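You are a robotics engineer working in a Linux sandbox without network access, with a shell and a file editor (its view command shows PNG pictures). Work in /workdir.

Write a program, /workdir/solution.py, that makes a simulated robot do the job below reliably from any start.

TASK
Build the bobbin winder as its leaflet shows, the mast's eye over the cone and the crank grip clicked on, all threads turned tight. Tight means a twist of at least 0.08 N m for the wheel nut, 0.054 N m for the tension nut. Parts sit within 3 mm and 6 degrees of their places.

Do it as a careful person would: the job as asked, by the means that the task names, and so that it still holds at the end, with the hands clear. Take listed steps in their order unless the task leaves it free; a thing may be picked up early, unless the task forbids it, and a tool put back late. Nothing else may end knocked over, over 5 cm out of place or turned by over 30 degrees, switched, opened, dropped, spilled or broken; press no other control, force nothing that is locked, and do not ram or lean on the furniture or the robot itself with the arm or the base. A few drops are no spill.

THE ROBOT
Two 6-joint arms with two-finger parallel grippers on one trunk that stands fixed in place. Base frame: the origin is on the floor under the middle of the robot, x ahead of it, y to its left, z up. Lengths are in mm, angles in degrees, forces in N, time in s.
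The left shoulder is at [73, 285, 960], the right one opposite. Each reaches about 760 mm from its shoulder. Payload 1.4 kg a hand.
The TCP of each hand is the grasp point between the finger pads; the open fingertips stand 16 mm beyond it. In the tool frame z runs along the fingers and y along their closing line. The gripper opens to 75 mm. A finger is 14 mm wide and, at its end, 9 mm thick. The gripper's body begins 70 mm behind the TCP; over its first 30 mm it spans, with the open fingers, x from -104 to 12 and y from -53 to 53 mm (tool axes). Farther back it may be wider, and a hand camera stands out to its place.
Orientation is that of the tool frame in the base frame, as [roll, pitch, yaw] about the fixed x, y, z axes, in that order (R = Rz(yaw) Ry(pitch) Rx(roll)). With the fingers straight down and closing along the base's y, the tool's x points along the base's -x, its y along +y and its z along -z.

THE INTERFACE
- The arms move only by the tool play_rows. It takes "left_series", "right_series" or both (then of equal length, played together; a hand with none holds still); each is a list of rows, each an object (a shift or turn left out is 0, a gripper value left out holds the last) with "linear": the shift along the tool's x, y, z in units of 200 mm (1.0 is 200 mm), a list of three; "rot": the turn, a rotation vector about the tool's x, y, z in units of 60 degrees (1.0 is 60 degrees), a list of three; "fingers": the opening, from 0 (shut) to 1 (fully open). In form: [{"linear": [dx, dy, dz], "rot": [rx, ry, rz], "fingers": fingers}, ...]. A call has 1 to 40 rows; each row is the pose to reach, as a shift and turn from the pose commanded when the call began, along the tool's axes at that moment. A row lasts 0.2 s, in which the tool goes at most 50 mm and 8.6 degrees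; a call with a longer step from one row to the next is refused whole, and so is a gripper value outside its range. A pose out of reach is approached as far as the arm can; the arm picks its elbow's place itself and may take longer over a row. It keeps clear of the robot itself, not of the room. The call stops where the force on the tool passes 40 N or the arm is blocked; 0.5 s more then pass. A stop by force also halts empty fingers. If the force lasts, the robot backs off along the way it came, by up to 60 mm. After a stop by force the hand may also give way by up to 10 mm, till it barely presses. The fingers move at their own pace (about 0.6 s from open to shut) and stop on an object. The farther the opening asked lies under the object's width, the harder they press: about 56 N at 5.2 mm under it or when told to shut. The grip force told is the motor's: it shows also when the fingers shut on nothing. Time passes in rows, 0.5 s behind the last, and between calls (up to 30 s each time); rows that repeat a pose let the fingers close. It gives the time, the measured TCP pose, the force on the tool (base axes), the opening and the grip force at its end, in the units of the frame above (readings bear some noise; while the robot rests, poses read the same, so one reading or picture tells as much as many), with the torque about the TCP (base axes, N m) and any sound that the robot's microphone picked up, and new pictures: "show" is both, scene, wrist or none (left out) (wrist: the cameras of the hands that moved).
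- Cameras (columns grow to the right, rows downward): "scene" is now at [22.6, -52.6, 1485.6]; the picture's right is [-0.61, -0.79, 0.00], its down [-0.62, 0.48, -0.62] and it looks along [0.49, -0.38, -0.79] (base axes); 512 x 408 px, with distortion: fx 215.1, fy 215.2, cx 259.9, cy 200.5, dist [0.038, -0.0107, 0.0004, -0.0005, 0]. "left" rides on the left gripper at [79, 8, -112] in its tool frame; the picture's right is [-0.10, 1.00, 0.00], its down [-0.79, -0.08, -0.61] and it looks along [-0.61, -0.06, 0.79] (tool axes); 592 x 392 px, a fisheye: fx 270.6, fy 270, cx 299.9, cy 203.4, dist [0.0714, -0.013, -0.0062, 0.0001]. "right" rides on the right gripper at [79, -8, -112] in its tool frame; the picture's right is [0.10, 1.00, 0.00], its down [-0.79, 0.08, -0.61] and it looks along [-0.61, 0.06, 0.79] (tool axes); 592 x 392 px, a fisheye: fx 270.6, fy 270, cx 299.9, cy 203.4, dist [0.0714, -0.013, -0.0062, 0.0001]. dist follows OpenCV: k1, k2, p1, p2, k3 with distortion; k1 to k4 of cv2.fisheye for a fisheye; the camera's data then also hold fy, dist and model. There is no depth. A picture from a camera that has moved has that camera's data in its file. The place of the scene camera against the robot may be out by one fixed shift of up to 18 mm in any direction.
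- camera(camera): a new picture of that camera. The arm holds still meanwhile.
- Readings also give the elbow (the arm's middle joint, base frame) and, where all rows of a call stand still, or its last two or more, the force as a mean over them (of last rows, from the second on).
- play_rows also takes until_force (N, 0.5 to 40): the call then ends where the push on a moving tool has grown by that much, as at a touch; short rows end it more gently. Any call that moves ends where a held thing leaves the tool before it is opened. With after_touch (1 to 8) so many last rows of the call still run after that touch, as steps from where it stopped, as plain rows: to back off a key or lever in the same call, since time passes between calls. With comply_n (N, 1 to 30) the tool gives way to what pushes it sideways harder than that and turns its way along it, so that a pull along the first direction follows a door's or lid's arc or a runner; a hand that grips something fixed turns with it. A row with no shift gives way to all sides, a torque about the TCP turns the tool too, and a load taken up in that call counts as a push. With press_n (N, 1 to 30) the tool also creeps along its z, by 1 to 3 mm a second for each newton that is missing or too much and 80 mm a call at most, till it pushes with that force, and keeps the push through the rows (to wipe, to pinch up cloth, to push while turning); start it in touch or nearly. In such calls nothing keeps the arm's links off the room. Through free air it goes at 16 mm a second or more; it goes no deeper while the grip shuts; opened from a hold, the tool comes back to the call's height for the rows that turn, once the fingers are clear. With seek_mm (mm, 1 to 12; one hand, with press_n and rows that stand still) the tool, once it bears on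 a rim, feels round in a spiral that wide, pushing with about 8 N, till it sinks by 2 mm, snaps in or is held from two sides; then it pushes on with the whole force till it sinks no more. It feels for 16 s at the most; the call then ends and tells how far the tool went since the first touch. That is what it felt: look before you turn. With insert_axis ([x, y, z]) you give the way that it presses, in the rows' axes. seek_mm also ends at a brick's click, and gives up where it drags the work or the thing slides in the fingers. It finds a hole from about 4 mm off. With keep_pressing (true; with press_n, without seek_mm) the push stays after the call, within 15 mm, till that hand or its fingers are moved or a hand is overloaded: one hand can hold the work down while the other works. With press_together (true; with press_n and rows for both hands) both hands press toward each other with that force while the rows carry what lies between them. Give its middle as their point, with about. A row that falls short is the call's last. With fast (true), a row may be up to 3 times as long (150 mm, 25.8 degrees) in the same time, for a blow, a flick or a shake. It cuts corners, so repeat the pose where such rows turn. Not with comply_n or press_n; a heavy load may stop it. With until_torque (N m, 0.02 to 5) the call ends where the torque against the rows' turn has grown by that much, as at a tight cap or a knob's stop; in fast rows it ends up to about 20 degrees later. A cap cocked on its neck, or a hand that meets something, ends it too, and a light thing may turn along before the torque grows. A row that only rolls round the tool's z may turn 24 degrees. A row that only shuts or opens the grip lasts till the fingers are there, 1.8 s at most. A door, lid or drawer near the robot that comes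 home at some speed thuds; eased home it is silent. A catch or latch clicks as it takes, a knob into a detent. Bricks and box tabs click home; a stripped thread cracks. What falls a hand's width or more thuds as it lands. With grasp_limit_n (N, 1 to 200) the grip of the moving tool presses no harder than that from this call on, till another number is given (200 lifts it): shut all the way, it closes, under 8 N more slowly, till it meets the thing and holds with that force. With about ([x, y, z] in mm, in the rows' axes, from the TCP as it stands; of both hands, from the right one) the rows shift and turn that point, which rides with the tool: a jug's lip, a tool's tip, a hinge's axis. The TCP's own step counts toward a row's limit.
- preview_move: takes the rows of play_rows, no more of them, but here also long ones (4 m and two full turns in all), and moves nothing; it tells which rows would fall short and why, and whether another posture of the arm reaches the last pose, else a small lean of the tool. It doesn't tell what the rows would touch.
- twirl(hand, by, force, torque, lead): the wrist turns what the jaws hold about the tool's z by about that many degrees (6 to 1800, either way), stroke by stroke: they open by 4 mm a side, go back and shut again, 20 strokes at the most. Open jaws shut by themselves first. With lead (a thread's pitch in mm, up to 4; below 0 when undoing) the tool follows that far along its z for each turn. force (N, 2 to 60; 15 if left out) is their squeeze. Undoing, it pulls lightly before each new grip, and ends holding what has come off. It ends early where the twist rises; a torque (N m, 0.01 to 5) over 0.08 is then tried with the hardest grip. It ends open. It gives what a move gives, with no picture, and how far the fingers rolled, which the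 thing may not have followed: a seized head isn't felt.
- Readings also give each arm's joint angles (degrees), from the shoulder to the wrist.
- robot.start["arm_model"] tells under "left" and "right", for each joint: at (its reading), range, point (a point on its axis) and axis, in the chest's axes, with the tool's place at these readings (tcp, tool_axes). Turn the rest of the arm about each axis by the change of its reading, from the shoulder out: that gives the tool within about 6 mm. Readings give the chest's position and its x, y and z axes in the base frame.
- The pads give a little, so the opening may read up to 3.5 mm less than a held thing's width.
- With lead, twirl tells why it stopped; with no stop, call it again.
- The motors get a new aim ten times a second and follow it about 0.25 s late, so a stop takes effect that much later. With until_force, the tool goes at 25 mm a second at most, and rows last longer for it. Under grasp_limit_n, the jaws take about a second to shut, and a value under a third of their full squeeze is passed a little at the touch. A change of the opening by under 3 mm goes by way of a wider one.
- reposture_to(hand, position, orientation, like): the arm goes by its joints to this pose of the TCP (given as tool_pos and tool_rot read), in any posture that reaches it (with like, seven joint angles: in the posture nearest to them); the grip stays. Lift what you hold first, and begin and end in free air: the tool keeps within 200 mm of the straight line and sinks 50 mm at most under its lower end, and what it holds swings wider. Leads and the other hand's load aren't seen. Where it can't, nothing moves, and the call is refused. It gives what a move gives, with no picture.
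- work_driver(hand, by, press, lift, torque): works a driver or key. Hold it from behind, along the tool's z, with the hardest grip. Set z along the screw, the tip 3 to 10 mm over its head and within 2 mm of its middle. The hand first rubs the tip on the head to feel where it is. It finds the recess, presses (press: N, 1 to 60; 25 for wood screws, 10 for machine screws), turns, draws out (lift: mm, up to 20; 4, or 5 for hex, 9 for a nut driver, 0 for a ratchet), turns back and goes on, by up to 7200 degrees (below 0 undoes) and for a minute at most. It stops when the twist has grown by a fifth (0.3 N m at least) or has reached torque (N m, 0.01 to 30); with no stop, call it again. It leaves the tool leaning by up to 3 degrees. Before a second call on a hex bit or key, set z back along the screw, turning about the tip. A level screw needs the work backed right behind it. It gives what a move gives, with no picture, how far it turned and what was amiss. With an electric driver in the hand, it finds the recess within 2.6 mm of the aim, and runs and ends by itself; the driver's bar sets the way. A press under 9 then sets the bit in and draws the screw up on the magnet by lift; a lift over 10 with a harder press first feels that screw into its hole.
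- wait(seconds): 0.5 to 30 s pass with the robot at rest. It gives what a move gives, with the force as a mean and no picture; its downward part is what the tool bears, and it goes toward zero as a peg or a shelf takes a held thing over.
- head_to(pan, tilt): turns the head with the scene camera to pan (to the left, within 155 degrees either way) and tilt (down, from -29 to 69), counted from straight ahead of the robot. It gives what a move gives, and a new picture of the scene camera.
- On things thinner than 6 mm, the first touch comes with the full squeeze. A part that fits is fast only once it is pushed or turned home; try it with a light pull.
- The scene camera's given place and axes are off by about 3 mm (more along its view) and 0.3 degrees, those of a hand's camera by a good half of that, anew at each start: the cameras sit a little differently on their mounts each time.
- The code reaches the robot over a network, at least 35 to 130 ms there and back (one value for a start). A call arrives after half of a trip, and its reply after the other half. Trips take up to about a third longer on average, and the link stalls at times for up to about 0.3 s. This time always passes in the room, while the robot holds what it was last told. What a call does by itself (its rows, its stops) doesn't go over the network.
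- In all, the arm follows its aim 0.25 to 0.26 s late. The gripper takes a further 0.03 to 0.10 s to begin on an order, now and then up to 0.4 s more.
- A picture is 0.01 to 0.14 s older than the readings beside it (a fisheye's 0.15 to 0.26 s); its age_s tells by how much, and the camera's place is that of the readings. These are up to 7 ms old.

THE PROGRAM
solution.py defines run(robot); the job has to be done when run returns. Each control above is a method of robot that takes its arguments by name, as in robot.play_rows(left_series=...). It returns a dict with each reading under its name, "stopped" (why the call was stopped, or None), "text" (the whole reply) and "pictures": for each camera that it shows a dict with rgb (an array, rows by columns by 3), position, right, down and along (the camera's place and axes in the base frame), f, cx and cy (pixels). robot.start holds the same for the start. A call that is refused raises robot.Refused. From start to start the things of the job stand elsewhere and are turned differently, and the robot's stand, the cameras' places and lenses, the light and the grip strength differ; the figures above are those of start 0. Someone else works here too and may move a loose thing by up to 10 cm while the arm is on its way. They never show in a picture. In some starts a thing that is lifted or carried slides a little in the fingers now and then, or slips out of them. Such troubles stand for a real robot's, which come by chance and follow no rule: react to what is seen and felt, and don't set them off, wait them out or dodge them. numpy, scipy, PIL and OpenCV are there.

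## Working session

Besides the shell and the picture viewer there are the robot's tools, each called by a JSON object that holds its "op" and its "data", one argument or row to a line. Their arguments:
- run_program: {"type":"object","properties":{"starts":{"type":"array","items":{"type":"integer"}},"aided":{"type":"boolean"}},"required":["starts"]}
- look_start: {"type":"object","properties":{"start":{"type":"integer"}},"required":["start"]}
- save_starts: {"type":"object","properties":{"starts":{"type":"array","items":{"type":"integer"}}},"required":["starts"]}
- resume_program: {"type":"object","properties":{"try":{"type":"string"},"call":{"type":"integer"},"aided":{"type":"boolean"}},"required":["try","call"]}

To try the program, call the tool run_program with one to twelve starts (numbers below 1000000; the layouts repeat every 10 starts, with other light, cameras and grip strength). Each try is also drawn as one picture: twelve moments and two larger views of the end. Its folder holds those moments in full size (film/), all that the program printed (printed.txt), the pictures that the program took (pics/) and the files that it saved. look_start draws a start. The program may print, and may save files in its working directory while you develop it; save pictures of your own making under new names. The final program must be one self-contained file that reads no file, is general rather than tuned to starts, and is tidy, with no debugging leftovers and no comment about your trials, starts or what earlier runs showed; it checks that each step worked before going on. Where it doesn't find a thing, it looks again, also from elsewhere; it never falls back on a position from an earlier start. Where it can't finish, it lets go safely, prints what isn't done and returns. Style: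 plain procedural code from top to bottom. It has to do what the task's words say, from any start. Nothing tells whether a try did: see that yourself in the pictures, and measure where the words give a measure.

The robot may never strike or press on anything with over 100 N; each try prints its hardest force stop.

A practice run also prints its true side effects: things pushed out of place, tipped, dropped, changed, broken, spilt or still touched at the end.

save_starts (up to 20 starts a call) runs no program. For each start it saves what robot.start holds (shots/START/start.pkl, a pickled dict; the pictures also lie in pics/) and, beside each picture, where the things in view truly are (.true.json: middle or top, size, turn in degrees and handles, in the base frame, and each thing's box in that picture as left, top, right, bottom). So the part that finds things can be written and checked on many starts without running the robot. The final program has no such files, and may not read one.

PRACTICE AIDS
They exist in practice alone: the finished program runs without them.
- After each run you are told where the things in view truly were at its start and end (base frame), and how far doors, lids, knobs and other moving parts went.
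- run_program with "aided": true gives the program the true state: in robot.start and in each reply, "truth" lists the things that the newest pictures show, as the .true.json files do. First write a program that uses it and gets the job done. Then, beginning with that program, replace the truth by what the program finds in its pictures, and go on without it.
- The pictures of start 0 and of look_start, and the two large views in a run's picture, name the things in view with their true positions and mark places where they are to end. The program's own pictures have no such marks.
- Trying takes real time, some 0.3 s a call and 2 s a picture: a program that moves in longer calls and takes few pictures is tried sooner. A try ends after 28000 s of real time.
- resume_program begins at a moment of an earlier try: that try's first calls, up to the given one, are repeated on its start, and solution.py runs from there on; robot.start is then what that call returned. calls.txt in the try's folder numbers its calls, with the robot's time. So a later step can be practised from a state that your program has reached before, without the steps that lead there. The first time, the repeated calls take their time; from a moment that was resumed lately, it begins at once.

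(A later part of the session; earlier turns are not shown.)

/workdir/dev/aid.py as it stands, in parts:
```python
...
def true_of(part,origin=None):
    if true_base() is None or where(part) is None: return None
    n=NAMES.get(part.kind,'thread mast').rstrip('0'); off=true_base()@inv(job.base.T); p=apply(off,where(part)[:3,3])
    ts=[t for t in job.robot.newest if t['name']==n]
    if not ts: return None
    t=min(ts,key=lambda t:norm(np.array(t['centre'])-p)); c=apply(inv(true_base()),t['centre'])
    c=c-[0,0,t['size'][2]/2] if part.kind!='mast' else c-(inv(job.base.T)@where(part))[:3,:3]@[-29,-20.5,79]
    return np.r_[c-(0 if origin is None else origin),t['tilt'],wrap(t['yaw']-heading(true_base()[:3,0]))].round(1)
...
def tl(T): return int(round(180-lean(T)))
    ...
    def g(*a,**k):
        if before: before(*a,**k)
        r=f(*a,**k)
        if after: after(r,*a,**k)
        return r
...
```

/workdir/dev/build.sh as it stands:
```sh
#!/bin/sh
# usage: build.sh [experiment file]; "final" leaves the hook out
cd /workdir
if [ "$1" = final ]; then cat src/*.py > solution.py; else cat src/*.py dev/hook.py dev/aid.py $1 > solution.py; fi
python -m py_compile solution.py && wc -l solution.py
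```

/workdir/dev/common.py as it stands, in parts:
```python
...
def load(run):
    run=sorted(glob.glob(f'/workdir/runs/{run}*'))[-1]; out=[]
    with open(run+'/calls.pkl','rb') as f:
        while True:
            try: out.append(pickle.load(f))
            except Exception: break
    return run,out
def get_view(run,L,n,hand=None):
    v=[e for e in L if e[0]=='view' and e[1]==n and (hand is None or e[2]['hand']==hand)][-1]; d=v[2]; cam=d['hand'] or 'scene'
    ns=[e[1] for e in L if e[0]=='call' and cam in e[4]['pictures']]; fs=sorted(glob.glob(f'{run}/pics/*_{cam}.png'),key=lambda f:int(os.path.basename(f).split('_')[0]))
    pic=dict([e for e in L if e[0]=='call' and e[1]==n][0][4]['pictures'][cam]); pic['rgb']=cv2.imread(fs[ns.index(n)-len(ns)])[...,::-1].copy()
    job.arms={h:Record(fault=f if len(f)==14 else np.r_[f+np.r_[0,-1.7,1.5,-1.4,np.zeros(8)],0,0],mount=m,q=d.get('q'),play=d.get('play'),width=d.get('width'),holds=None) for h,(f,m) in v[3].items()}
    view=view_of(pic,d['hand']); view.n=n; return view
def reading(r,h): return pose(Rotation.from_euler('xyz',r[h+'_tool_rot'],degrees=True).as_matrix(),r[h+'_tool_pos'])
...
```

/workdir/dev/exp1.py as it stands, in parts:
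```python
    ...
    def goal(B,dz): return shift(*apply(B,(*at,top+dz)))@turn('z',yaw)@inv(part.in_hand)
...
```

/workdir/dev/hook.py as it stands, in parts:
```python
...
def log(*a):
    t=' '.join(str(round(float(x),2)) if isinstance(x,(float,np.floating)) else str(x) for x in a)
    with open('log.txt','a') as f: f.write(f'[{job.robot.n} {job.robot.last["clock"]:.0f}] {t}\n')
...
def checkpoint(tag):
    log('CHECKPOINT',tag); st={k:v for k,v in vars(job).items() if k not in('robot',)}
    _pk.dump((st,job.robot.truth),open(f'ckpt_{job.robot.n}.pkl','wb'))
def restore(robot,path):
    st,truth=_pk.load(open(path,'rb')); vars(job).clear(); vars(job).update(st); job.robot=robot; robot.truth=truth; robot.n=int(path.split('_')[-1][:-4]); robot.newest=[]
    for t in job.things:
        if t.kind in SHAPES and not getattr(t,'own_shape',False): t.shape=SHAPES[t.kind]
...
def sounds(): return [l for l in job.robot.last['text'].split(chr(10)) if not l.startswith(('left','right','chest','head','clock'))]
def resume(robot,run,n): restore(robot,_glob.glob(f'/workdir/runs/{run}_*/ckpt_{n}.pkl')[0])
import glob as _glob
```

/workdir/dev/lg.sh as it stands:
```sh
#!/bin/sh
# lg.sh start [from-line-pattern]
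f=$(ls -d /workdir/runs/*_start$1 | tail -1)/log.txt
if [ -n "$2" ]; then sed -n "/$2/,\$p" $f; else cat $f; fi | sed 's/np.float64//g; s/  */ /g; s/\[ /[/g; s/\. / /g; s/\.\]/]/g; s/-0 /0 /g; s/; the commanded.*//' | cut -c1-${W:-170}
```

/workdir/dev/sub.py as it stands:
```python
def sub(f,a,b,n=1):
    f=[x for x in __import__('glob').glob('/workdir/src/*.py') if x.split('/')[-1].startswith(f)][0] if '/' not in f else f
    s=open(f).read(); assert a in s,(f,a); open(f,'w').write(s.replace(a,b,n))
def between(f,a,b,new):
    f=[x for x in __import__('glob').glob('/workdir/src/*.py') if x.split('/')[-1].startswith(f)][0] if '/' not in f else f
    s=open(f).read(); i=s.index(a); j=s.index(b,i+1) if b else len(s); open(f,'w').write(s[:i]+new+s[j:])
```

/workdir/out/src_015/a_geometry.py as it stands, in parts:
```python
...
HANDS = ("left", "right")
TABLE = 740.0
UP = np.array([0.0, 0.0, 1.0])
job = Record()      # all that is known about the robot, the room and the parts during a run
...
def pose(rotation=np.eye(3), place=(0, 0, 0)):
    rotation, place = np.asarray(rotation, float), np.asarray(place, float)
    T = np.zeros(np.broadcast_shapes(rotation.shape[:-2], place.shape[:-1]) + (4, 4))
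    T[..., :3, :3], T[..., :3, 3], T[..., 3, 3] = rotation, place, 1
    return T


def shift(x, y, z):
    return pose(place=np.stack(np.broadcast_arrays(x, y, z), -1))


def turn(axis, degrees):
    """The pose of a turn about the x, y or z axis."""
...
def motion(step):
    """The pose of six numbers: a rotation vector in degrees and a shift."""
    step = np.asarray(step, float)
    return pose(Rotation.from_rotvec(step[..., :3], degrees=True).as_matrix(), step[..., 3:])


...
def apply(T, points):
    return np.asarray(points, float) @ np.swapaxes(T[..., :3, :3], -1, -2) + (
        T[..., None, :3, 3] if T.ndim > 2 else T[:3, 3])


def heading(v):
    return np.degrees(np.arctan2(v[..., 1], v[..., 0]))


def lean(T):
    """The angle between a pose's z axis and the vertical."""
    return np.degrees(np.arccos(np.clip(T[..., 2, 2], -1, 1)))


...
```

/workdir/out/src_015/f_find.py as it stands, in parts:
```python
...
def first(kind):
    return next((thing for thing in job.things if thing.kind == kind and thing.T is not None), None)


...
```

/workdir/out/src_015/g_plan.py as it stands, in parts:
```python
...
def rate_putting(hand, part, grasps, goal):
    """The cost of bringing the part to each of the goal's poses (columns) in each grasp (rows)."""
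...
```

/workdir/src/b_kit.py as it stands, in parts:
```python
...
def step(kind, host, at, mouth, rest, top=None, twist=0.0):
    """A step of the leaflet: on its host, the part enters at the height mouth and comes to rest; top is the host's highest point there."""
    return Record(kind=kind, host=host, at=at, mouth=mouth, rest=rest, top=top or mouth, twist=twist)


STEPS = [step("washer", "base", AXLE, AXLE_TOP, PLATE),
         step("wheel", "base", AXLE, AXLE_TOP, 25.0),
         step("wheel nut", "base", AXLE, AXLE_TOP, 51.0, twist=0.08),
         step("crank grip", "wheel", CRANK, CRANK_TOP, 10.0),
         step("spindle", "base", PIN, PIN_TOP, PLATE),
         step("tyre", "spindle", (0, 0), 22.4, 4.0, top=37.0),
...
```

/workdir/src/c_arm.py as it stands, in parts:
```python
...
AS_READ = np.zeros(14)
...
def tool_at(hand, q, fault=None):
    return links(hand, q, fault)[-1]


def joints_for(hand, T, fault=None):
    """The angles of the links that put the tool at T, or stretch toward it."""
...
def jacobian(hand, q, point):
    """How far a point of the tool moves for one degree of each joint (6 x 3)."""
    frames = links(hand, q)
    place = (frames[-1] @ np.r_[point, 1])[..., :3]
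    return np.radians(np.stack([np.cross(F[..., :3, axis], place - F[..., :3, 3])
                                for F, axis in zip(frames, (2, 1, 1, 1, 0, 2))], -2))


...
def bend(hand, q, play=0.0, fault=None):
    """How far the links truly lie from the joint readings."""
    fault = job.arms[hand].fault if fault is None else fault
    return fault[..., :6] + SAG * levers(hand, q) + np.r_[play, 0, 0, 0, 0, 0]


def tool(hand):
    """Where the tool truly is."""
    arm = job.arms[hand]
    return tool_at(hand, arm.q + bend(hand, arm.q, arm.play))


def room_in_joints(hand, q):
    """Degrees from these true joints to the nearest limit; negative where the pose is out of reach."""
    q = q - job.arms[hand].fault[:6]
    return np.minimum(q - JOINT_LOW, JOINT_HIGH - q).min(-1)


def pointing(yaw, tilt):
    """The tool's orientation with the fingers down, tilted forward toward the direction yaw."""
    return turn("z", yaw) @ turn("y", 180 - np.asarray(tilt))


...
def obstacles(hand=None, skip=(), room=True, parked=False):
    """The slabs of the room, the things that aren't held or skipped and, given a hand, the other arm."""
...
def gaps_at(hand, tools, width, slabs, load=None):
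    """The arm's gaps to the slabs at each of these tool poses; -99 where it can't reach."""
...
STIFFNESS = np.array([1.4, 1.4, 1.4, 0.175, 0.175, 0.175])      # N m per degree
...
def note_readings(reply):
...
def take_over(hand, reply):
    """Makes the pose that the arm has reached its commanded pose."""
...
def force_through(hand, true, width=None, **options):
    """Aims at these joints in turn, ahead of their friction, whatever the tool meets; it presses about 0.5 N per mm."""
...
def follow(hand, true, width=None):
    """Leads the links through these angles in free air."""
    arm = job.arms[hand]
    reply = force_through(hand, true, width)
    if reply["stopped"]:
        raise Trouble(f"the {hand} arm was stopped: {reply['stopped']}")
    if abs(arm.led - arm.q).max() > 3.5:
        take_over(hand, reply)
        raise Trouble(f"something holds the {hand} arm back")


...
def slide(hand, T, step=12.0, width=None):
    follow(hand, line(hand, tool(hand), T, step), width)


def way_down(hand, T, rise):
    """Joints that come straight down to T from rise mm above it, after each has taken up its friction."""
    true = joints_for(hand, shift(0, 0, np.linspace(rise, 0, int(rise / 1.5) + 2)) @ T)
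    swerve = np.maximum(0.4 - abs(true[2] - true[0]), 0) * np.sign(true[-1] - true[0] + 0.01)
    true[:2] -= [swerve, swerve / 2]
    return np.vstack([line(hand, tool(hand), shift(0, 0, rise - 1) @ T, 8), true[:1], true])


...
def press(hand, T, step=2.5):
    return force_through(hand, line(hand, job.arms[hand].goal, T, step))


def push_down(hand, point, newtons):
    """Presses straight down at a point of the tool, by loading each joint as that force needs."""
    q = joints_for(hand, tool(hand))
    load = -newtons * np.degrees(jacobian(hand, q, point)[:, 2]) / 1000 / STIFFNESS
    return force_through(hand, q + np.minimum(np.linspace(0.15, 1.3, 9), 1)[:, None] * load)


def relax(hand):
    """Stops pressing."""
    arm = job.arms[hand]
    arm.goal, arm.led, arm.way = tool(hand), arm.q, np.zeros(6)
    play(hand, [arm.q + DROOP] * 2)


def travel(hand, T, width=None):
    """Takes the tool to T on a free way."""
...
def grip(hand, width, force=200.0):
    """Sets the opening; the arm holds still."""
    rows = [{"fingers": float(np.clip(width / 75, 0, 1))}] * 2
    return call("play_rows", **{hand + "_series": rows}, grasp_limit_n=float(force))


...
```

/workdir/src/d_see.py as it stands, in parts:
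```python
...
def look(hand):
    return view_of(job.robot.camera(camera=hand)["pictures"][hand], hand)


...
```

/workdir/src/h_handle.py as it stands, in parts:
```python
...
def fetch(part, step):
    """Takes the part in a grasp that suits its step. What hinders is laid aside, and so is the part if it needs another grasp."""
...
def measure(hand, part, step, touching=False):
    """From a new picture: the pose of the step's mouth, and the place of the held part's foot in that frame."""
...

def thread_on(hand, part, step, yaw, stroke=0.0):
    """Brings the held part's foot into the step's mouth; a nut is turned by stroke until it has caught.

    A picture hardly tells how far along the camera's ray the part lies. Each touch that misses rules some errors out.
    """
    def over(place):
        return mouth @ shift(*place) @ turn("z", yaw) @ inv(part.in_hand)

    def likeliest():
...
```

View /workdir/out/a.png

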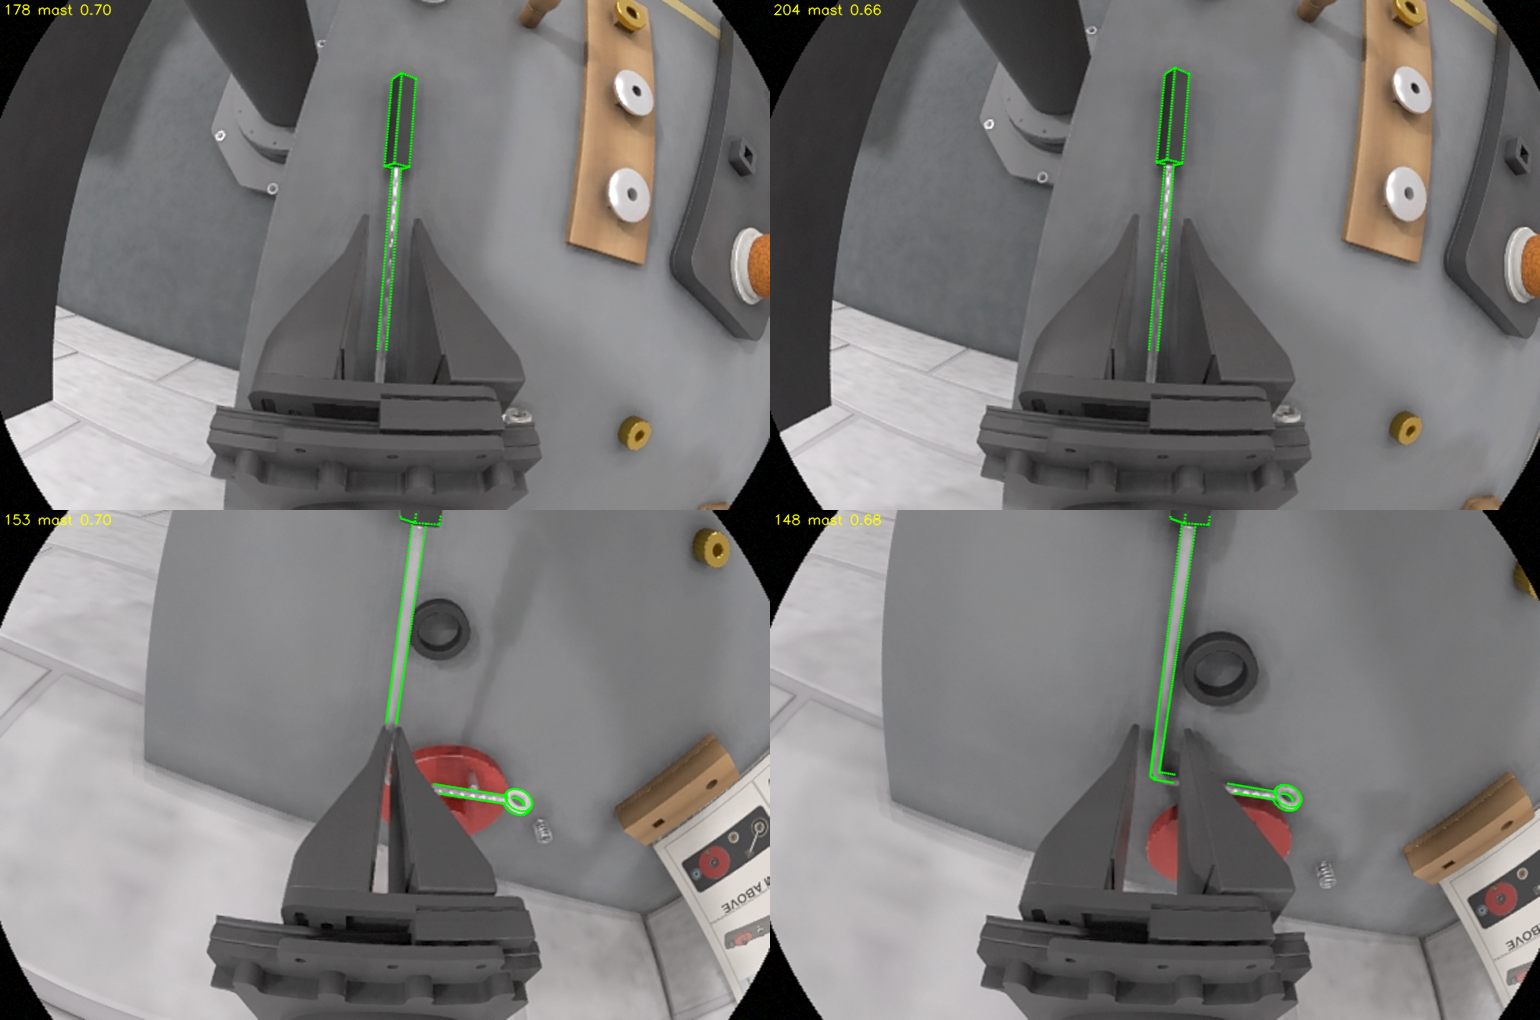

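```bash
cd /workdir; cp -r src out/src_018; cat > /tmp/e.py <<'E'
exec(open('dev/sub.py').read())
between('c','def push_down','def relax','''def loaded(hand, tools, point, forces):
    """Joints to aim at, so that a point of the tool pushes with these forces when the tool is at these poses."""
    q = joints_for(hand, tools)
    return q + np.sum(np.degrees(jacobian(hand, q, point)) * forces[..., None, :], -1) / 1000 / STIFFNESS


def push_down(hand, point, newtons):
    return force_through(hand, loaded(hand, tool(hand), point, -newtons * np.minimum(np.linspace(0.15, 1.3, 9), 1)[:, None] * UP))


''')
sub('h','def thread_on','''def hook_in(hand, part, foot, side):
    """Brings the held part, tipped toward a side, down on the edge of the mouth, draws it home and sets it upright at foot."""
    away = side * (-1 if part.kind in ("rod", "mast") else 1)
    across, rows = np.cross(UP, side), np.arange(30)
    tip, off, high, down, draw, sway = (np.interp(rows, (0, 3, 6, 12, 15, 22, 25, 29), values)[:, None] for values in (
        (1, 1, 1, 1, 1, 0, 0, 0), (1, 1, 1, 0, 0, 0, 0, 0), (3, 0, 0, 0, 0, 0, 0, 0), (0, 0.5, 2.5, 2.5, 2.5, 3, 3.5, 3.5),
        (0, 0, 0, 1.5, 1.5, 1.2, 0, 0), (0, 0, 0, 0.5, 0.5, 0.5, 0.5, 0)))
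    tools = pose(place=foot[:3, 3] + OFFSET * off * away + high * UP) @ motion(np.hstack([TIP * tip * across, 0 * tip * UP])) @ pose(foot[:3, :3]) @ inv(part.in_hand)
    forces = -down * UP - draw * away + sway * np.sin(rows * np.pi / 2)[:, None] * across
    follow(hand, way_down(hand, tools[0], 5))
    aims = loaded(hand, tools, part.in_hand[:3, 3], forces)
    if job.trace:
        for a, b in ((0, 7), (7, 16), (16, 23), (23, 30)):
            force_through(hand, aims[a:b])
            job.trace()
    else:
        force_through(hand, aims)


TIP, OFFSET = 12.0, 2.2


def thread_on''')
E
python /tmp/e.py
cat > dev/exp9.py <<'E'
def trials(hand,part,step,yaw,errs,sides,trace=()):
    arm=job.arms[hand]; out=[]
    mouth = pose(job.base.T[:3, :3], apply(first(step.host).T, (*step.at, step.mouth)))
    over=lambda p: mouth@shift(*p)@turn('z',yaw)@inv(part.in_hand)
    travel(hand, over(16*UP)); mouth,miss=measure(hand,part,step)
    for k,e in enumerate(errs):
        follow(hand, way_down(hand, over(5 * UP), 7)); mouth,miss=measure(hand,part,step)
        side=turn('z',sides[k%len(sides)])[:3,0]; log('HOOK',k,e,'side',side.round(2))
        job.trace=(lambda:measure(hand,part,step,True)) if k in trace else None
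        hook_in(hand,part,mouth@shift(*e,0)@turn('z',yaw),mouth[:3,:3]@side)
        m,miss=measure(hand,part,step,True); out.append(round(miss[2],1))
        relax(hand); slide(hand,shift(0,0,14-miss[2])@tool(hand),4)
    print(part.kind,out); return mouth
def main(robot):
    global SHUT
    if '47' in _os.getcwd():
        resume(robot,'018',212); hand='right'
        for w in (3,2.5,2,1.5):
            grip(hand,10); grip(hand,w); log('empty',w,job.arms[hand].width,job.arms[hand].squeeze)
        SHUT=2.0; step=STEPS[14]; part=first('mast')
    else:
        resume(robot,'018',210); step=STEPS[3]; part=first('crank grip')
    try: hand,goal=fetch(part,step)
    except Trouble as e:
        log('TROUBLE',e,job.arms[hand].width,job.arms[hand].squeeze); slide(hand,shift(0,0,30)@tool(hand),8); v=look(hand); log(true_of(part)); return
    start=np.argmin(rate_putting(hand, part, inv(part.in_hand)[None], goal)[0]); yaw=heading((inv(job.base.T) @ goal.poses[start])[:3, 0]); log('yaw',yaw)
    checkpoint('held')
    trials(hand,part,step,yaw,[(0,0),(0,0),(0,0),(0,0),(1.2,0),(0,1.2),(-1.2,0),(0,-1.2),(1.2,0),(0,1.2),(-1.2,0),(0,-1.2)],[45,135,225,315,45,45,45,45,225,225,225,225],(0,1))
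E
dev/build.sh dev/exp9.py; ls runs/018_start40/ckpt* runs/018_start43/ckpt*
```

```text
2104 solution.py
runs/018_start40/ckpt_103.pkl
runs/018_start40/ckpt_131.pkl
runs/018_start40/ckpt_210.pkl
runs/018_start40/ckpt_326.pkl
runs/018_start40/ckpt_360.pkl
runs/018_start40/ckpt_63.pkl
runs/018_start43/ckpt_115.pkl
runs/018_start43/ckpt_138.pkl
runs/018_start43/ckpt_169.pkl
runs/018_start43/ckpt_194.pkl
runs/018_start43/ckpt_256.pkl
runs/018_start43/ckpt_471.pkl
runs/018_start43/ckpt_49.pkl
runs/018_start43/ckpt_77.pkl
```

{"op": "resume_program", "data": {
  "try": "018_start40",
  "call": 210,
  "aided": true
}}

```text
start 40: the program ran to its end; ended at 546 s after 2 calls; force stops 0; side effects: none; picture: runs/019_start40/film.png
truly, at the start (base frame, mm): winder base middle [572.0, -241.0, 772.0], turned -82.0 degrees; thrust washer middle [402.0, -104.0, 755.0], turned -80.0 degrees; drive wheel middle [468.0, -608.0, 753.0], turned 116.0 degrees; winder spindle middle [496.0, -476.0, 758.0], turned 66.0 degrees; rubber tyre middle [407.0, -299.0, 744.0], turned -126.0 degrees; plastic bobbin middle [342.0, -234.0, 746.0], turned -16.0 degrees; tension disc middle [412.0, -163.0, 755.0], turned -80.0 degrees; tension disc middle [422.0, -222.0, 755.0], turned -80.0 degrees; tension spring middle [383.0, -387.0, 748.0], turned 47.0 degrees; cone rod middle [589.0, -444.0, 788.0], turned -81.0 degrees; cone seat middle [356.0, -513.0, 754.0], turned 75.0 degrees; winding cone middle [280.0, -401.0, 788.0], turned 39.0 degrees; thread mast middle [524.0, -548.0, 748.0], turned 77.0 degrees; wheel nut middle [424.0, -436.0, 745.0], turned 25.0 degrees; crank grip middle [459.0, -349.0, 757.0], turned 119.0 degrees; tension nut middle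 [296.0, -256.0, 745.0], turned -93.0 degrees
truly, at the end (base frame, mm): winder base middle [572.0, -241.0, 772.0], turned -82.0 degrees; thrust washer middle [579.0, -293.0, 763.0], turned 123.0 degrees; drive wheel middle [579.0, -293.0, 778.0], turned 34.0 degrees; winder spindle middle [532.0, -434.0, 758.0], turned 66.0 degrees; rubber tyre middle [407.0, -299.0, 744.0], turned -126.0 degrees; plastic bobbin middle [342.0, -234.0, 746.0], turned -16.0 degrees; tension disc middle [412.0, -163.0, 755.0], turned -80.0 degrees; tension disc middle [422.0, -222.0, 755.0], turned -80.0 degrees; tension spring middle [383.0, -387.0, 748.0], turned 47.0 degrees; cone rod middle [589.0, -444.0, 788.0], turned -81.0 degrees; cone seat middle [356.0, -513.0, 754.0], turned 75.0 degrees; winding cone middle [280.0, -401.0, 788.0], turned 39.0 degrees; thread mast middle [524.0, -548.0, 748.0], turned 77.0 degrees; wheel nut middle [579.0, -292.0, 797.0], turned -71.0 degrees; crank grip middle [459.0, -349.0, 757.0], turned 119.0 degrees; tension nut middle [296.0, -256.0, 745.0], turned -93.0 degrees
ry: (globals().get('main') or _run)(p)
         ~~~~~~~~~~~~~~~~~~~~~~~~~~~~~~~^^^
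  File "solution.py", line 2101, in main
    log('TROUBLE',e,job.arms[hand].width,job.arms[hand].squeeze); slide(hand,shift(0,0,30)@tool(hand),8); v=look(hand); log(true_of(part)); return
                             ^^^^
UnboundLocalError: cannot access local variable 'hand' where it is not associated with a value
```

{"op": "resume_program", "data": {
  "try": "018_start47",
  "call": 212,
  "aided": true
}}

```text
start 47: the program ran to its end; ended at 495 s after 34 calls; force stops 0; side effects: none; picture: runs/020_start47/film.png
truly, at the start (base frame, mm): winder base middle [522.0, -210.0, 772.0], turned 72.0 degrees; thrust washer middle [390.0, -170.0, 755.0], turned -90.0 degrees; drive wheel middle [421.0, -620.0, 753.0], turned -175.0 degrees; winder spindle middle [270.0, -196.0, 758.0], turned 98.0 degrees; rubber tyre middle [356.0, -527.0, 744.0], turned -84.0 degrees; plastic bobbin middle [364.0, -92.0, 746.0], turned 90.0 degrees; tension disc middle [390.0, -230.0, 755.0], turned -90.0 degrees; tension disc middle [390.0, -290.0, 755.0], turned -90.0 degrees; tension spring middle [507.0, -611.0, 748.0], turned 75.0 degrees; cone rod middle [577.0, -500.0, 788.0], turned -94.0 degrees; cone seat middle [365.0, -367.0, 754.0], turned -65.0 degrees; winding cone middle [504.0, -404.0, 788.0], turned -48.0 degrees; thread mast middle [366.0, -508.0, 748.0], turned -156.0 degrees; wheel nut middle [318.0, -102.0, 745.0], turned -124.0 degrees; crank grip middle [329.0, -197.0, 757.0], turned 177.0 degrees; tension nut middle [440.0, -412.0, 745.0], turned 163.0 degrees
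truly, at the end (base frame, mm): winder base middle [522.0, -210.0, 772.0], turned 72.0 degrees; thrust washer middle [390.0, -170.0, 755.0], turned -90.0 degrees; drive wheel middle [421.0, -620.0, 753.0], turned -175.0 degrees; winder spindle middle [270.0, -196.0, 758.0], turned 98.0 degrees; rubber tyre middle [356.0, -527.0, 744.0], turned -84.0 degrees; plastic bobbin middle [364.0, -92.0, 746.0], turned 90.0 degrees; tension disc middle [390.0, -230.0, 755.0], turned -90.0 degrees; tension disc middle [390.0, -290.0, 755.0], turned -90.0 degrees; tension spring middle [507.0, -611.0, 748.0], turned 75.0 degrees; cone rod middle [497.0, -302.0, 788.0], turned -63.0 degrees; cone seat middle [497.0, -302.0, 774.0], turned -71.0 degrees; winding cone middle [498.0, -301.0, 812.0], turned -35.0 degrees; thread mast middle [312.0, -338.0, 748.0], turned -172.0 degrees; wheel nut middle [318.0, -102.0, 745.0], turned -124.0 degrees; crank grip middle [329.0, -197.0, 757.0], turned 177.0 degrees; tension nut middle [440.0, -412.0, 745.0], turned 163.0 degrees
```

```bash
cd /workdir; dev/lg.sh 40; dev/lg.sh 47; grep -n CHECK runs/018_start40/log.txt; ls -d runs/018*/ckpt_210.pkl runs/018*/ckpt_212.pkl; cat runs/019_start40/calls.txt | tail -4
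```

```text
[212 546] Traceback (most recent call last):
 File "solution.py", line 2099, in main
 try: hand,goal=fetch(part,step)
 ~~~~~^^^^^^^^^^^
 File "solution.py", line 1709, in fetch
 inspect(part, [nearest.hand] if nearest and nearest.cost < HOPELESS else HANDS)
 ~~~~~~~^^^^^^^^^^^^^^^^^^^^^^^^^^^^^^^^^^^^^^^^^^^^^^^^^^^^^^^^^^^^^^^^^^^^^^^^
 File "solution.py", line 1616, in inspect
 views.append(look_at(middle_of(thing), 240 if thing.kind == "mast" else 190, hands, views, [thing]))
 ~~~~~~~^^^^^^^^^^^^^^^^^^^^^^^^^^^^^^^^^^^^^^^^^^^^^^^^^^^^^^^^^^^^^^^^^^^^^^^^^^^^^^^
 File "solution.py", line 1020, in look_at
 travel(hand, T, None if job.arms[hand].holds else 75)
 ~~~~~~^^^^^^^^^^^^^^^^^^^^^^^^^^^^^^^^^^^^^^^^^^^^^^^
 File "solution.py", line 543, in travel
 follow(hand, np.vstack(rows), width)
 ~~~~~~^^^^^^^^^^^^^^^^^^^^^^^^^^^^^^
 File "solution.py", line 471, in follow
 raise Trouble(f"something holds the {hand} arm back")
<run_path>.Trouble: something holds the right arm back

During handling of the above exception, another exception occurred:

Traceback (most recent call last):
 File "solution.py", line 2005, in run
 try: (globals().get('main') or _run)(p)
 ~~~~~~~~~~~~~~~~~~~~~~~~~~~~~~~^^^
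 File "solution.py", line 2101, in main
 log('TROUBLE',e,job.arms[hand].width,job.arms[hand].squeeze); slide(hand,shift(0,0,30)@tool(hand),8); v=look(hand); log(true_of(part)); return
 ^^^^
UnboundLocalError: cannot access local variable 'hand' where it is not associated with a value

[212 546] END cpu 0.71
[214 434] empty 3 2.2 0.1
[216 436] empty 2.5 1.8 0.0
[218 439] empty 2 1.8 0.1
[220 441] empty 1.5 1.8 0.1
[222 447] see mast inspect sc 0.6 col 0.87 moved [-1.2 -2.4 1.6]
[224 450] see mast inspect sc 0.79 col 0.89 moved [3.6 -1.6 1.5]
[224 450] pick mast right tilt 38 at [4 -6 85]
[226 456] see mast pick sc 0.6 col 0.93 moved [-0.6 1.5 1.3]
[230 465] see mast pick sc 0.7 col 0.9 moved [0 0.3 -0.4]
[234 473] see mast pick sc 0.69 col 0.9 moved [-0.1 0.3 0 ]
[238 481] see mast pick sc 0.67 col 0.91 moved [-0.6 0.8 -1.5]
[244 493] TROUBLE the fingers missed the mast 3.0 0.1
[246 494] [-129.8 225.6 7.7 92 116 ]
[246 494] END cpu 5.69
21:[63 205] CHECKPOINT survey
41:[103 271] CHECKPOINT washer
57:[131 318] CHECKPOINT wheel
87:[210 539] CHECKPOINT wheel nut
142:[326 747] CHECKPOINT crank grip
161:[360 837] CHECKPOINT mast
runs/018_start40/ckpt_210.pkl
runs/018_start47/ckpt_212.pkl
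209 542.1 s play_rows
210 542.2 s camera
211 545.3 s play_rows
212 546.2 s reposture_to
```

```bash
cd /workdir; cat > /tmp/c.py <<'E'
exec(open('/workdir/dev/common.py').read())
def tips(name,ns,vn,hand='right'):
    run,L=load(name); v=get_view(run,L,vn)
    for e in L:
        if e[0]=='call' and e[1] in ns and 'clock' in e[4]:
            r=e[4]; q=joints_for(hand,reading(r,hand),AS_READ); T=tool_at(hand,q+bend(hand,q))
            print(e[1],'tips z',(apply(T,[(7,9,16),(-7,9,16),(7,-9,16),(-7,-9,16),(-17,9,2.7),(-34.6,9,-24.3)])[:,2]-740).round(1),'tilt',round(180-lean(T),1),r[hand+'_grip_width'],r[hand+'_finger_force'],r[hand+'_wrist_force'],[(t['centre']) for t in r.get('truth',[]) if t['name']=='thread mast'])
tips('018_start47',[147,149,150,151,175,176,177,179,180,181,182,183,184,209,210],178)
tips('020_start47',range(225,246),238)
run,L=load('019_start40')
for e in L:
    if e[0]=='call':
        r=e[4]; print(e[1],e[2],r.get('right_joint angles'),r.get('right_wrist_force'),r.get('right_tool_pos'),[l for l in r['text'].split('\n') if not l.startswith(('left','right','chest','head','clock'))])
        if e[2]=='play_rows': print(len(e[3]['right_series']),e[3]['right_series'][-1])
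E
python /tmp/c.py
```

```text
147 tips z [ 4.4  6.2  4.6  6.4 20.7 49.7] tilt 7.3 18.2 0.0 [-0.3, 0.3, -0.1] [[366.0, -508.0, 748.0]]
149 tips z [ 1.1  2.9  1.3  3.1 17.4 46.4] tilt 7.3 18.2 0.1 [-0.2, 0.3, 4.4] [[366.0, -508.0, 748.0]]
150 tips z [ 1.6  3.4  1.8  3.6 17.9 46.9] tilt 7.3 18.2 0.1 [0.0, 0.8, 0.2] [[366.0, -508.0, 748.0]]
151 tips z [ 1.6  3.4  1.8  3.6 17.9 46.9] tilt 7.3 2.1 50.6 [-0.1, 0.5, 0.2] [[366.0, -508.0, 748.0]]
175 tips z [17.6  9.  17.6  9.  13.3 23.8] tilt 38.0 18.9 0.2 [-1.3, -0.3, 3.6] [[316.0, -337.0, 748.0]]
176 tips z [17.6  8.9 17.8  9.1 13.2 23.5] tilt 38.3 18.6 0.6 [-0.4, -1.6, 5.7] [[316.0, -337.0, 748.0]]
177 tips z [17.3  8.6 17.6  8.9 12.8 22.9] tilt 38.6 18.4 0.1 [-2.7, -2.1, 6.4] [[316.0, -337.0, 748.0]]
179 tips z [17.6  9.  17.6  9.  13.3 23.7] tilt 38.1 18.3 0.2 [-0.4, 0.1, 4.4] [[316.0, -337.0, 748.0]]
180 tips z [17.7  8.9 17.9  9.1 13.1 23.1] tilt 38.7 18.6 0.4 [-1.9, -2.7, 5.3] [[316.0, -337.0, 748.0]]
181 tips z [17.8  9.  18.   9.3 13.1 23.1] tilt 38.9 18.4 0.1 [-2.5, -1.3, 4.5] [[316.0, -337.0, 748.0]]
182 tips z [18.4  9.5 18.7  9.8 13.4 23.1] tilt 39.5 18.3 0.0 [-3.5, -0.5, 11.5] [[316.0, -337.0, 748.0]]
183 tips z [19.7 10.7 20.  11.1 14.6 24. ] tilt 39.8 18.6 0.0 [-0.3, 0.2, 0.8] [[316.0, -337.0, 748.0]]
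184 tips z [19.4 10.5 19.6 10.7 14.3 23.8] tilt 39.7 0.0 35.6 [-0.4, -0.1, -0.3] [[314.0, -337.0, 748.0]]
209 tips z [17.2  8.7 17.4  8.9 13.2 24. ] tilt 37.4 17.9 0.1 [0.4, -1.0, -0.8] [[314.0, -337.0, 748.0]]
210 tips z [18.5 10.  18.8 10.2 14.3 24.9] tilt 37.8 0.0 39.2 [0.6, 0.0, 1.3] [[311.0, -338.0, 752.0]]
225 tips z [52.2 43.7 52.2 43.7 48.2 59. ] tilt 37.3 18.3 0.0 [-1.4, 0.1, 0.8] [[313.0, -338.0, 748.0]]
227 tips z [17.3  8.7 17.4  8.8 13.1 23.7] tilt 37.8 18.3 0.8 [-0.6, -1.3, 3.9] [[313.0, -338.0, 748.0]]
228 tips z [17.7  9.  17.9  9.2 13.2 23.4] tilt 38.5 18.3 0.2 [-1.1, -0.6, 4.3] [[313.0, -338.0, 748.0]]
229 tips z [18.   9.2 18.3  9.5 13.2 23.2] tilt 38.9 18.2 0.0 [-2.1, -0.8, 4.0] [[313.0, -338.0, 748.0]]
231 tips z [17.6  9.  17.6  9.1 13.5 24.1] tilt 37.7 18.3 0.0 [-0.9, -0.3, 4.1] [[313.0, -338.0, 748.0]]
232 tips z [17.4  8.7 17.6  8.9 13.  23.3] tilt 38.3 18.3 0.1 [-1.1, -0.5, 4.0] [[313.0, -338.0, 748.0]]
233 tips z [17.6  8.9 17.9  9.2 13.  23.2] tilt 38.6 18.2 0.0 [-2.0, -1.9, 4.1] [[313.0, -338.0, 748.0]]
235 tips z [17.4  8.9 17.4  8.8 13.3 24. ] tilt 37.6 18.4 0.1 [-1.4, -1.3, 3.0] [[313.0, -338.0, 748.0]]
236 tips z [17.3  8.7 17.4  8.8 13.1 23.6] tilt 37.9 18.4 1.0 [-1.1, -0.8, 5.1] [[313.0, -338.0, 748.0]]
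237 tips z [17.5  8.8 17.7  9.  13.  23.3] tilt 38.3 18.4 1.1 [-2.2, -0.8, 3.7] [[313.0, -338.0, 748.0]]
239 tips z [17.1  8.6 17.2  8.7 13.1 23.8] tilt 37.4 18.4 0.4 [-0.5, -1.8, 3.4] [[313.0, -338.0, 748.0]]
240 tips z [17.7  9.1 17.9  9.3 13.4 23.8] tilt 38.1 18.6 0.1 [-0.4, -1.4, 3.8] [[313.0, -338.0, 748.0]]
241 tips z [17.3  8.6 17.4  8.8 12.9 23.2] tilt 38.2 18.6 0.7 [-2.0, -2.1, 5.9] [[313.0, -338.0, 748.0]]
242 tips z [17.4  8.6 17.6  8.8 12.7 22.6] tilt 39.0 18.2 0.1 [-2.6, -1.7, 11.7] [[313.0, -338.0, 748.0]]
243 tips z [18.7  9.8 18.9 10.1 13.8 23.6] tilt 39.2 18.2 0.2 [0.6, 0.0, 0.1] [[313.0, -338.0, 748.0]]
244 tips z [18.8  9.9 19.  10.1 13.9 23.6] tilt 39.3 3.0 0.1 [0.8, -0.7, 0.5] [[312.0, -338.0, 748.0]]
245 tips z [49.8 41.  50.1 41.2 44.9 54.6] tilt 39.4 3.0 0.1 [0.7, 0.4, -1.0] [[312.0, -338.0, 748.0]]
0 start [1.5, 43.2, 0.0, 73.2, 43.8, 93.1, 13.6] [-0.7, -0.2, -0.3] [547.6, -285.9, 856.1] ['taken']
211 play_rows [1.2, 64.7, 0.0, 44.7, 82.2, 82.7, 27.6] [-0.9, 0.3, -0.1] [483.0, -249.7, 824.6] []
9 {'linear': [0.41159176756518207, 0.11204929082338651, 0.04842331264837355], 'rot': [0.023568976900362568, 0.5677832723347997, 0.25276474588710474], 'fingers': 1.0}
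212 reposture_to [1.2, 64.6, 0.0, 44.7, 82.2, 82.8, 27.6] [0.0, 0.5, 0.4] [483.1, -249.8, 824.8] []
```

```bash
cd /workdir; cat > /tmp/c.py <<'E'
exec(open('/workdir/dev/common.py').read())
st,_=pickle.load(open('runs/018_start40/ckpt_210.pkl','rb')); vars(job).update(st); h='right'; arm=job.arms[h]
run,L=load('019_start40'); aim=arm.aim
print('q',arm.q,'aim',joints_for(h,aim,AS_READ))
for e in L:
    if e[0]=='call' and e[2]=='play_rows':
        for r in e[3]['right_series']: print(joints_for(h,aim@motion(np.r_[np.array(r['rot'])*60,np.array(r['linear'])*200]),AS_READ))
        print('reached',joints_for(h,reading(e[4],h),AS_READ)); print(e[4]['text'])
run,L=load('018_start40')
for e in L:
    if e[0]=='call' and e[1] in (208,209,210,211,212) and 'clock' in e[4]:
        print(e[1],e[2],e[4]['clock'],joints_for(h,reading(e[4],h),AS_READ),e[4]['right_tool_pos'])
E
python /tmp/c.py; sed -n '205,213p' runs/018_start40/calls.txt; grep -n "^\[20[0-9]\|^\[21[0-9]" runs/018_start40/log.txt | cut -c1-200
```

```text
q [-3.54 46.02 68.04 47.32 16.94 36.77] aim [-3.6  45.5  68.02 47.55 16.44 36.66]
[-3.34 47.58 66.09 49.64 15.57 35.69]
[-2.9  49.5  63.56 53.02 13.71 34.29]
[-2.61 52.45 59.69 58.2  10.87 32.14]
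[-2.24 56.13 54.87 64.66  7.32 29.45]
[-1.88 59.82 50.04 71.11  3.77 26.77]
[-1.59 62.77 46.17 76.29  0.92 24.62]
[-1.4  64.7  43.65 79.67 -0.94 23.21]
[-1.28 65.9  42.08 81.77 -2.1  22.34]
[-1.28 65.9  42.08 81.77 -2.1  22.34]
reached [  1.22  64.64  44.75  82.18   7.27 -27.6 ]
clock: 545.3
left_tool_pos: [228.4, 300.7, 1009.8]
left_tool_rot: [179.7, 10.0, -180.0]
left_wrist_force: [-0.2, -0.1, 0.6]
left_moment: [0.03, 0.01, -0.02]
left_grip_width: 74.6
left_finger_force: 0.0
left_joint angles: [0.1, -21.7, 0.0, 114.3, 77.4, 90.4, 0.1]
left_elbow: [-17.9, 298.0, 1202.9]
right_tool_pos: [483.0, -249.7, 824.6]
right_tool_rot: [179.0, -13.6, 153.0]
right_wrist_force: [-0.9, 0.3, -0.1]
right_moment: [0.01, -0.03, 0.0]
right_grip_width: 74.8
right_finger_force: 0.1
right_joint angles: [1.2, 64.7, 0.0, 44.7, 82.2, 82.7, 27.6]
right_elbow: [321.5, -294.3, 1073.8]
right joints allow a turn about the tool's z of: [90.0, -150.0]
chest position: [-0.1, 0.0, 960.0]
chest axes: [[1.0, 0.0, 0.0], [0.0, 1.0, 0.0], [0.0, 0.0, 1.0]]
head pan, tilt: [-31.8, 55.0]
208 play_rows 536.9 [-2.15 52.05 68.59 40.65 15.87 35.37] [573.3, -298.3, 809.4]
209 play_rows 538.9 [-3.54 46.02 68.04 47.32 16.94 36.77] [562.1, -307.8, 858.8]
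211 play_rows 542.7 [-1.51 65.81 41.68 81.68 -1.48 23.31] [493.7, -333.1, 821.5]
205 532.2 s play_rows
206 534.6 s play_rows
207 535.6 s play_rows
208 536.9 s play_rows
209 538.9 s play_rows
210 539.0 s camera
211 542.7 s play_rows
212 542.8 s camera
213 546.5 s play_rows
81:[202 526]   TEXT stopped in row 11 (right hand): the torque grew by the amount asked; the commanded pose is now the measured one ['stopped in row 11 (right hand): the torque grew by the amount aske
82:[202 526]   stroke -150.0 M [0.01, 0.01, -0.13] lag [0. 0. 0. 0. 0. 0.] w 19.8 stopped in row 11 (right hand): the torque grew by the amount asked; the commanded pose is now the measured one
83:[206 535]   TEXT stopped in row 7 (right hand): the torque grew by the amount asked; the commanded pose is now the measured one ['stopped in row 7 (right hand): the torque grew by the amount asked;
84:[206 535]   stroke -150.0 M [0.05, 0.01, -0.1] lag [0. 0. 0. 0. 0. 0.] w 20.0 stopped in row 7 (right hand): the torque grew by the amount asked; the commanded pose is now the measured one
85:[210 539]    mounted wheel nut 0.61 123 [52.   0.1 51.1] lean 0.2
86:[210 539]  seated True true [-0.5 -0.2 51.5  0.   7. ]
87:[210 539] CHECKPOINT wheel nut
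88:[210 539] STEP 3 crank grip 0
89:[212 543]   see crank grip inspect sc 0.75 col 0.92 moved [-1.7  0.1  0.2]
90:[212 543]  pick crank grip right tilt 15 at [-2.  0. 34.]
91:[214 546]   see crank grip pick sc 0.7 col 0.88 moved [1.  0.2 0.4]
92:[218 555]   see crank grip pick sc 0.79 col 0.87 moved [-0.2  1.6  0.1]
```

```bash
cd /workdir; cat > /tmp/c.py <<'E'
exec(open('/workdir/dev/common.py').read())
st,_=pickle.load(open('runs/018_start40/ckpt_326.pkl','rb')); vars(job).update(st); h='right'; arm=job.arms[h]
run,L=load('018_start40'); aim=arm.aim
print('q',arm.q,'aim',joints_for(h,aim,AS_READ))
for e in L:
    if e[0]=='call' and e[2]=='play_rows' and e[1] in (327,328):
        print(list(e[3]))
        for r in e[3]['right_series']: T=aim@motion(np.r_[np.array(r['rot'])*60,np.array(r['linear'])*200]); q=joints_for(h,T,AS_READ); print(q,tool_at(h,q+bend(h,q))[:3,3])
        aim=T
        print('reached',joints_for(h,reading(e[4],h),AS_READ)); print([l for l in e[4]['text'].split('\n') if not l.startswith(('left','chest','head','clock'))])
print([(t.kind,t.T[:3,3].round(0)) for t in job.things])
E
python /tmp/c.py; dev/lg.sh 40 >/dev/null; sed -n '/STEP 14/,$p' runs/018_start40/log.txt | cut -c1-150 | head -24
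```

```text
q [-14.65  32.53  98.44  33.74   3.74   0.15] aim [-14.6   31.89  98.22  34.28   3.32  -0.53]
['right_series']
[-15.7   35.08  93.48  36.73   3.82   0.28] [ 462.81 -412.55  828.08]
[-17.3   38.88  85.56  41.53   3.14  -0.2 ] [ 476.38 -430.85  833.79]
[-19.75  44.69  73.47  48.84   2.77  -0.4 ] [ 492.69 -457.68  841.67]
[-22.57  51.4   59.51  57.28   2.34  -0.6 ] [ 504.02 -488.29  849.31]
[-25.01  57.24  47.41  64.6    1.97  -0.77] [ 507.26 -513.66  854.56]
[-26.62  61.07  39.47  69.39   1.73  -0.88] [ 506.09 -529.3   857.26]
[-27.54  63.29  34.89  72.16   1.59  -0.95] [ 504.24 -537.89  858.54]
[-27.54  63.29  34.89  72.16   1.59  -0.95] [ 504.24 -537.89  858.54]
reached [-27.38  64.88  31.36  73.96   2.36  -0.21]
['right_tool_pos: [513.1, -526.8, 861.0]', 'right_tool_rot: [177.6, 9.8, 152.4]', 'right_wrist_force: [-2.5, 1.6, 0.0]', 'right_moment: [0.0, -0.04, -0.04]', 'right_grip_width: 74.6', 'right_finger_force: 0.0', 'right_joint angles: [-27.4, 64.9, 0.0, 31.3, 73.9, 87.6, 0.2]', 'right_elbow: [289.8, -418.2, 1071.3]', "right joints allow a turn about the tool's z of: [120.0, -120.0]"]
[('base', array([ 573., -254.,  740.])), ('wheel', array([ 579., -304.,  767.])), ('cone', array([ 276., -407.,  740.])), ('board', array([ 414., -173.,  740.])), ('block', array([ 591., -483.,  740.])), ('rod', array([ 587., -458.,  746.])), ('washer', array([ 580., -305.,  760.])), ('disc', array([ 416., -175.,  753.])), ('disc', array([ 423., -232.,  753.])), ('seat', array([ 350., -522.,  740.])), ('crank grip', array([ 461., -403.,  740.])), ('bobbin', array([ 342., -243.,  740.])), ('tension nut', array([ 295., -263.,  740.])), ('tyre', array([ 407., -308.,  740.])), ('wheel nut', array([ 580., -305.,  791.])), ('mast', array([ 605., -552.,  745.])), ('spindle', array([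 493., -488.,  740.])), ('spring', array([ 381., -396.,  740.]))]
[326 747] STEP 14 mast 0
[328 751] TROUBLE something holds the right arm back
[329 752] TROUBLE in recover the right arm can't reach that far
[329 752] STEP 14 mast 1
[331 754]   see mast inspect sc 0.6 col 0.88 moved [2.3 2.6 0.5]
[333 758]   see mast inspect sc 0.65 col 0.8 moved [-2.8 -1.7  0.5]
[333 758]  pick mast right tilt 9 at [-21. -25. 155.]
[335 782]   see mast pick sc 0.66 col 0.83 moved [-1.6  3.1  2.3]
[339 791]   see mast pick sc 0.63 col 0.89 moved [0.5 1.2 0.5]
[341 794]   see mast pick sc 0.65 col 0.87 moved [-0.1 -0.3 -0.1]
[346 800]  picked w 2.2 55.7 sc 0.76 slip [-0.1  0.1 -0.5 -0.3 -0.6  0.1] err [  0.8   2.5   4.   92.  159. ]
[353 821]  laid mast [ 325. -172.  746.] err [ 0.  -1.8  0.9 92.  75. ]
[355 826]   see mast inspect sc 0.54 col 0.86 moved [-2.1  0.3  3.3]
[357 829]   see mast inspect sc 0.68 col 0.91 moved [1.6 1.8 2.5]
[357 829]  pick mast right tilt 34 at [ 3. -7. 84.]
[359 835]   see mast pick sc 0.42 col 0.88 moved [ 0.3  2.1 -0.5]
[359 835] TROUBLE the mast isn't where it was
[360 837] TROUBLE in recover the right arm can't reach that far
[360 837] CHECKPOINT mast
[360 837] END cpu 174.07
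```

```bash
cd /workdir; cat > /tmp/e.py <<'E'
exec(open('dev/sub.py').read())
sub('c','if abs(arm.led - arm.q).max() > 3.5:','if norm((tool(hand) - arm.goal)[:3, 3]) > 14:')
sub('/workdir/dev/hook.py',"def resume(robot,run,n): restore(robot,_glob.glob(f'/workdir/runs/{run}_*/ckpt_{n}.pkl')[0])",
"""def resume(robot,run,n):
    restore(robot,_glob.glob(f'/workdir/runs/{run}_*/ckpt_{n}.pkl')[0]); r=robot.wait(seconds=0.5); was={h:a.q for h,a in job.arms.items()}; note_readings(r)
    for h in HANDS:
        if abs(was[h]-job.arms[h].q).max()>0.3: log('resume differs',h,job.arms[h].q-was[h]); take_over(h,r)""")
E
python /tmp/e.py
cat > dev/exp10.py <<'E'
def main(robot):
    resume(robot,'018',212); hand='right'; arm=job.arms[hand]
    slabs=obstacles(hand)[1:]
    for tilt in (-48,-40,-32,-24,-16,-8,0,10,20,30,40):
        x,y,yaw=[a.ravel() for a in np.meshgrid(np.arange(290,480,20.),np.arange(-600,-330,20.),np.arange(-120,121,20.))]
        low=16*np.cos(np.radians(tilt))+7*abs(np.sin(np.radians(tilt)))
        tools=shift(x,y,TABLE+low)@pointing(yaw,tilt); g=np.minimum(gaps_at(hand,tools,30,slabs).min(-1),25); q=joints_for(hand,tools)
        k=np.argmax(g+np.minimum(room_in_joints(hand,q),15)-abs(q[:,5])/30-norm(tools[:,:3,3]-tool(hand)[:3,3],axis=1)/50); T=tools[k]
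        travel(hand,shift(0,0,25)@T,30); slide(hand,shift(0,0,14)@T,4); out=[]
        for d in (3,-4,-10):
            r=press(hand,shift(0,0,d)@T); out.append((round(float((tool(hand)@inv(T)@shift(*T[:3,3]))[2,3]-T[2,3]),1),round(tl(tool(hand)),0),r[hand+'_wrist_force'][2]))
        log('tilt',tilt,'at',x[k],y[k],yaw[k],'gap',g[k],out,(apply(tool(hand),[(7,15,16),(-7,15,16),(7,-15,16),(-7,-15,16)])[:,2]-740).round(1))
        relax(hand); slide(hand,shift(0,0,25)@tool(hand),8)
E
dev/build.sh dev/exp10.py
```

```text
2092 solution.py
```

{"op": "resume_program", "data": {
  "try": "018_start47",
  "call": 212,
  "aided": false
}}

```text
start 47: the program ran to its end; ended at 567 s after 80 calls; force stops 0; side effects: none; picture: runs/021_start47/film.png
truly, at the start (base frame, mm): winder base middle [522.0, -210.0, 772.0], turned 72.0 degrees; thrust washer middle [390.0, -170.0, 755.0], turned -90.0 degrees; drive wheel middle [421.0, -620.0, 753.0], turned -175.0 degrees; winder spindle middle [270.0, -196.0, 758.0], turned 98.0 degrees; rubber tyre middle [356.0, -527.0, 744.0], turned -84.0 degrees; plastic bobbin middle [364.0, -92.0, 746.0], turned 90.0 degrees; tension disc middle [390.0, -230.0, 755.0], turned -90.0 degrees; tension disc middle [390.0, -290.0, 755.0], turned -90.0 degrees; tension spring middle [507.0, -611.0, 748.0], turned 75.0 degrees; cone rod middle [577.0, -500.0, 788.0], turned -94.0 degrees; cone seat middle [365.0, -367.0, 754.0], turned -65.0 degrees; winding cone middle [504.0, -404.0, 788.0], turned -48.0 degrees; thread mast middle [366.0, -508.0, 748.0], turned -156.0 degrees; wheel nut middle [318.0, -102.0, 745.0], turned -124.0 degrees; crank grip middle [329.0, -197.0, 757.0], turned 177.0 degrees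; tension nut middle [440.0, -412.0, 745.0], turned 163.0 degrees
truly, at the end (base frame, mm): winder base middle [522.0, -210.0, 772.0], turned 72.0 degrees; thrust washer middle [390.0, -170.0, 755.0], turned -90.0 degrees; drive wheel middle [421.0, -620.0, 753.0], turned -175.0 degrees; winder spindle middle [270.0, -196.0, 758.0], turned 98.0 degrees; rubber tyre middle [356.0, -527.0, 744.0], turned -84.0 degrees; plastic bobbin middle [364.0, -92.0, 746.0], turned 90.0 degrees; tension disc middle [390.0, -230.0, 755.0], turned -90.0 degrees; tension disc middle [390.0, -290.0, 755.0], turned -90.0 degrees; tension spring middle [507.0, -611.0, 748.0], turned 75.0 degrees; cone seat middle [497.0, -302.0, 774.0], turned -71.0 degrees; winding cone middle [498.0, -301.0, 812.0], turned -35.0 degrees; thread mast middle [313.0, -338.0, 748.0], turned -172.0 degrees; wheel nut middle [318.0, -102.0, 745.0], turned -124.0 degrees; crank grip middle [329.0, -197.0, 757.0], turned 177.0 degrees; tension nut middle [440.0, -412.0, 745.0], turned 163.0 degrees; rod block middle [575.0, -525.0, 751.0], turned -94.0 degrees
```

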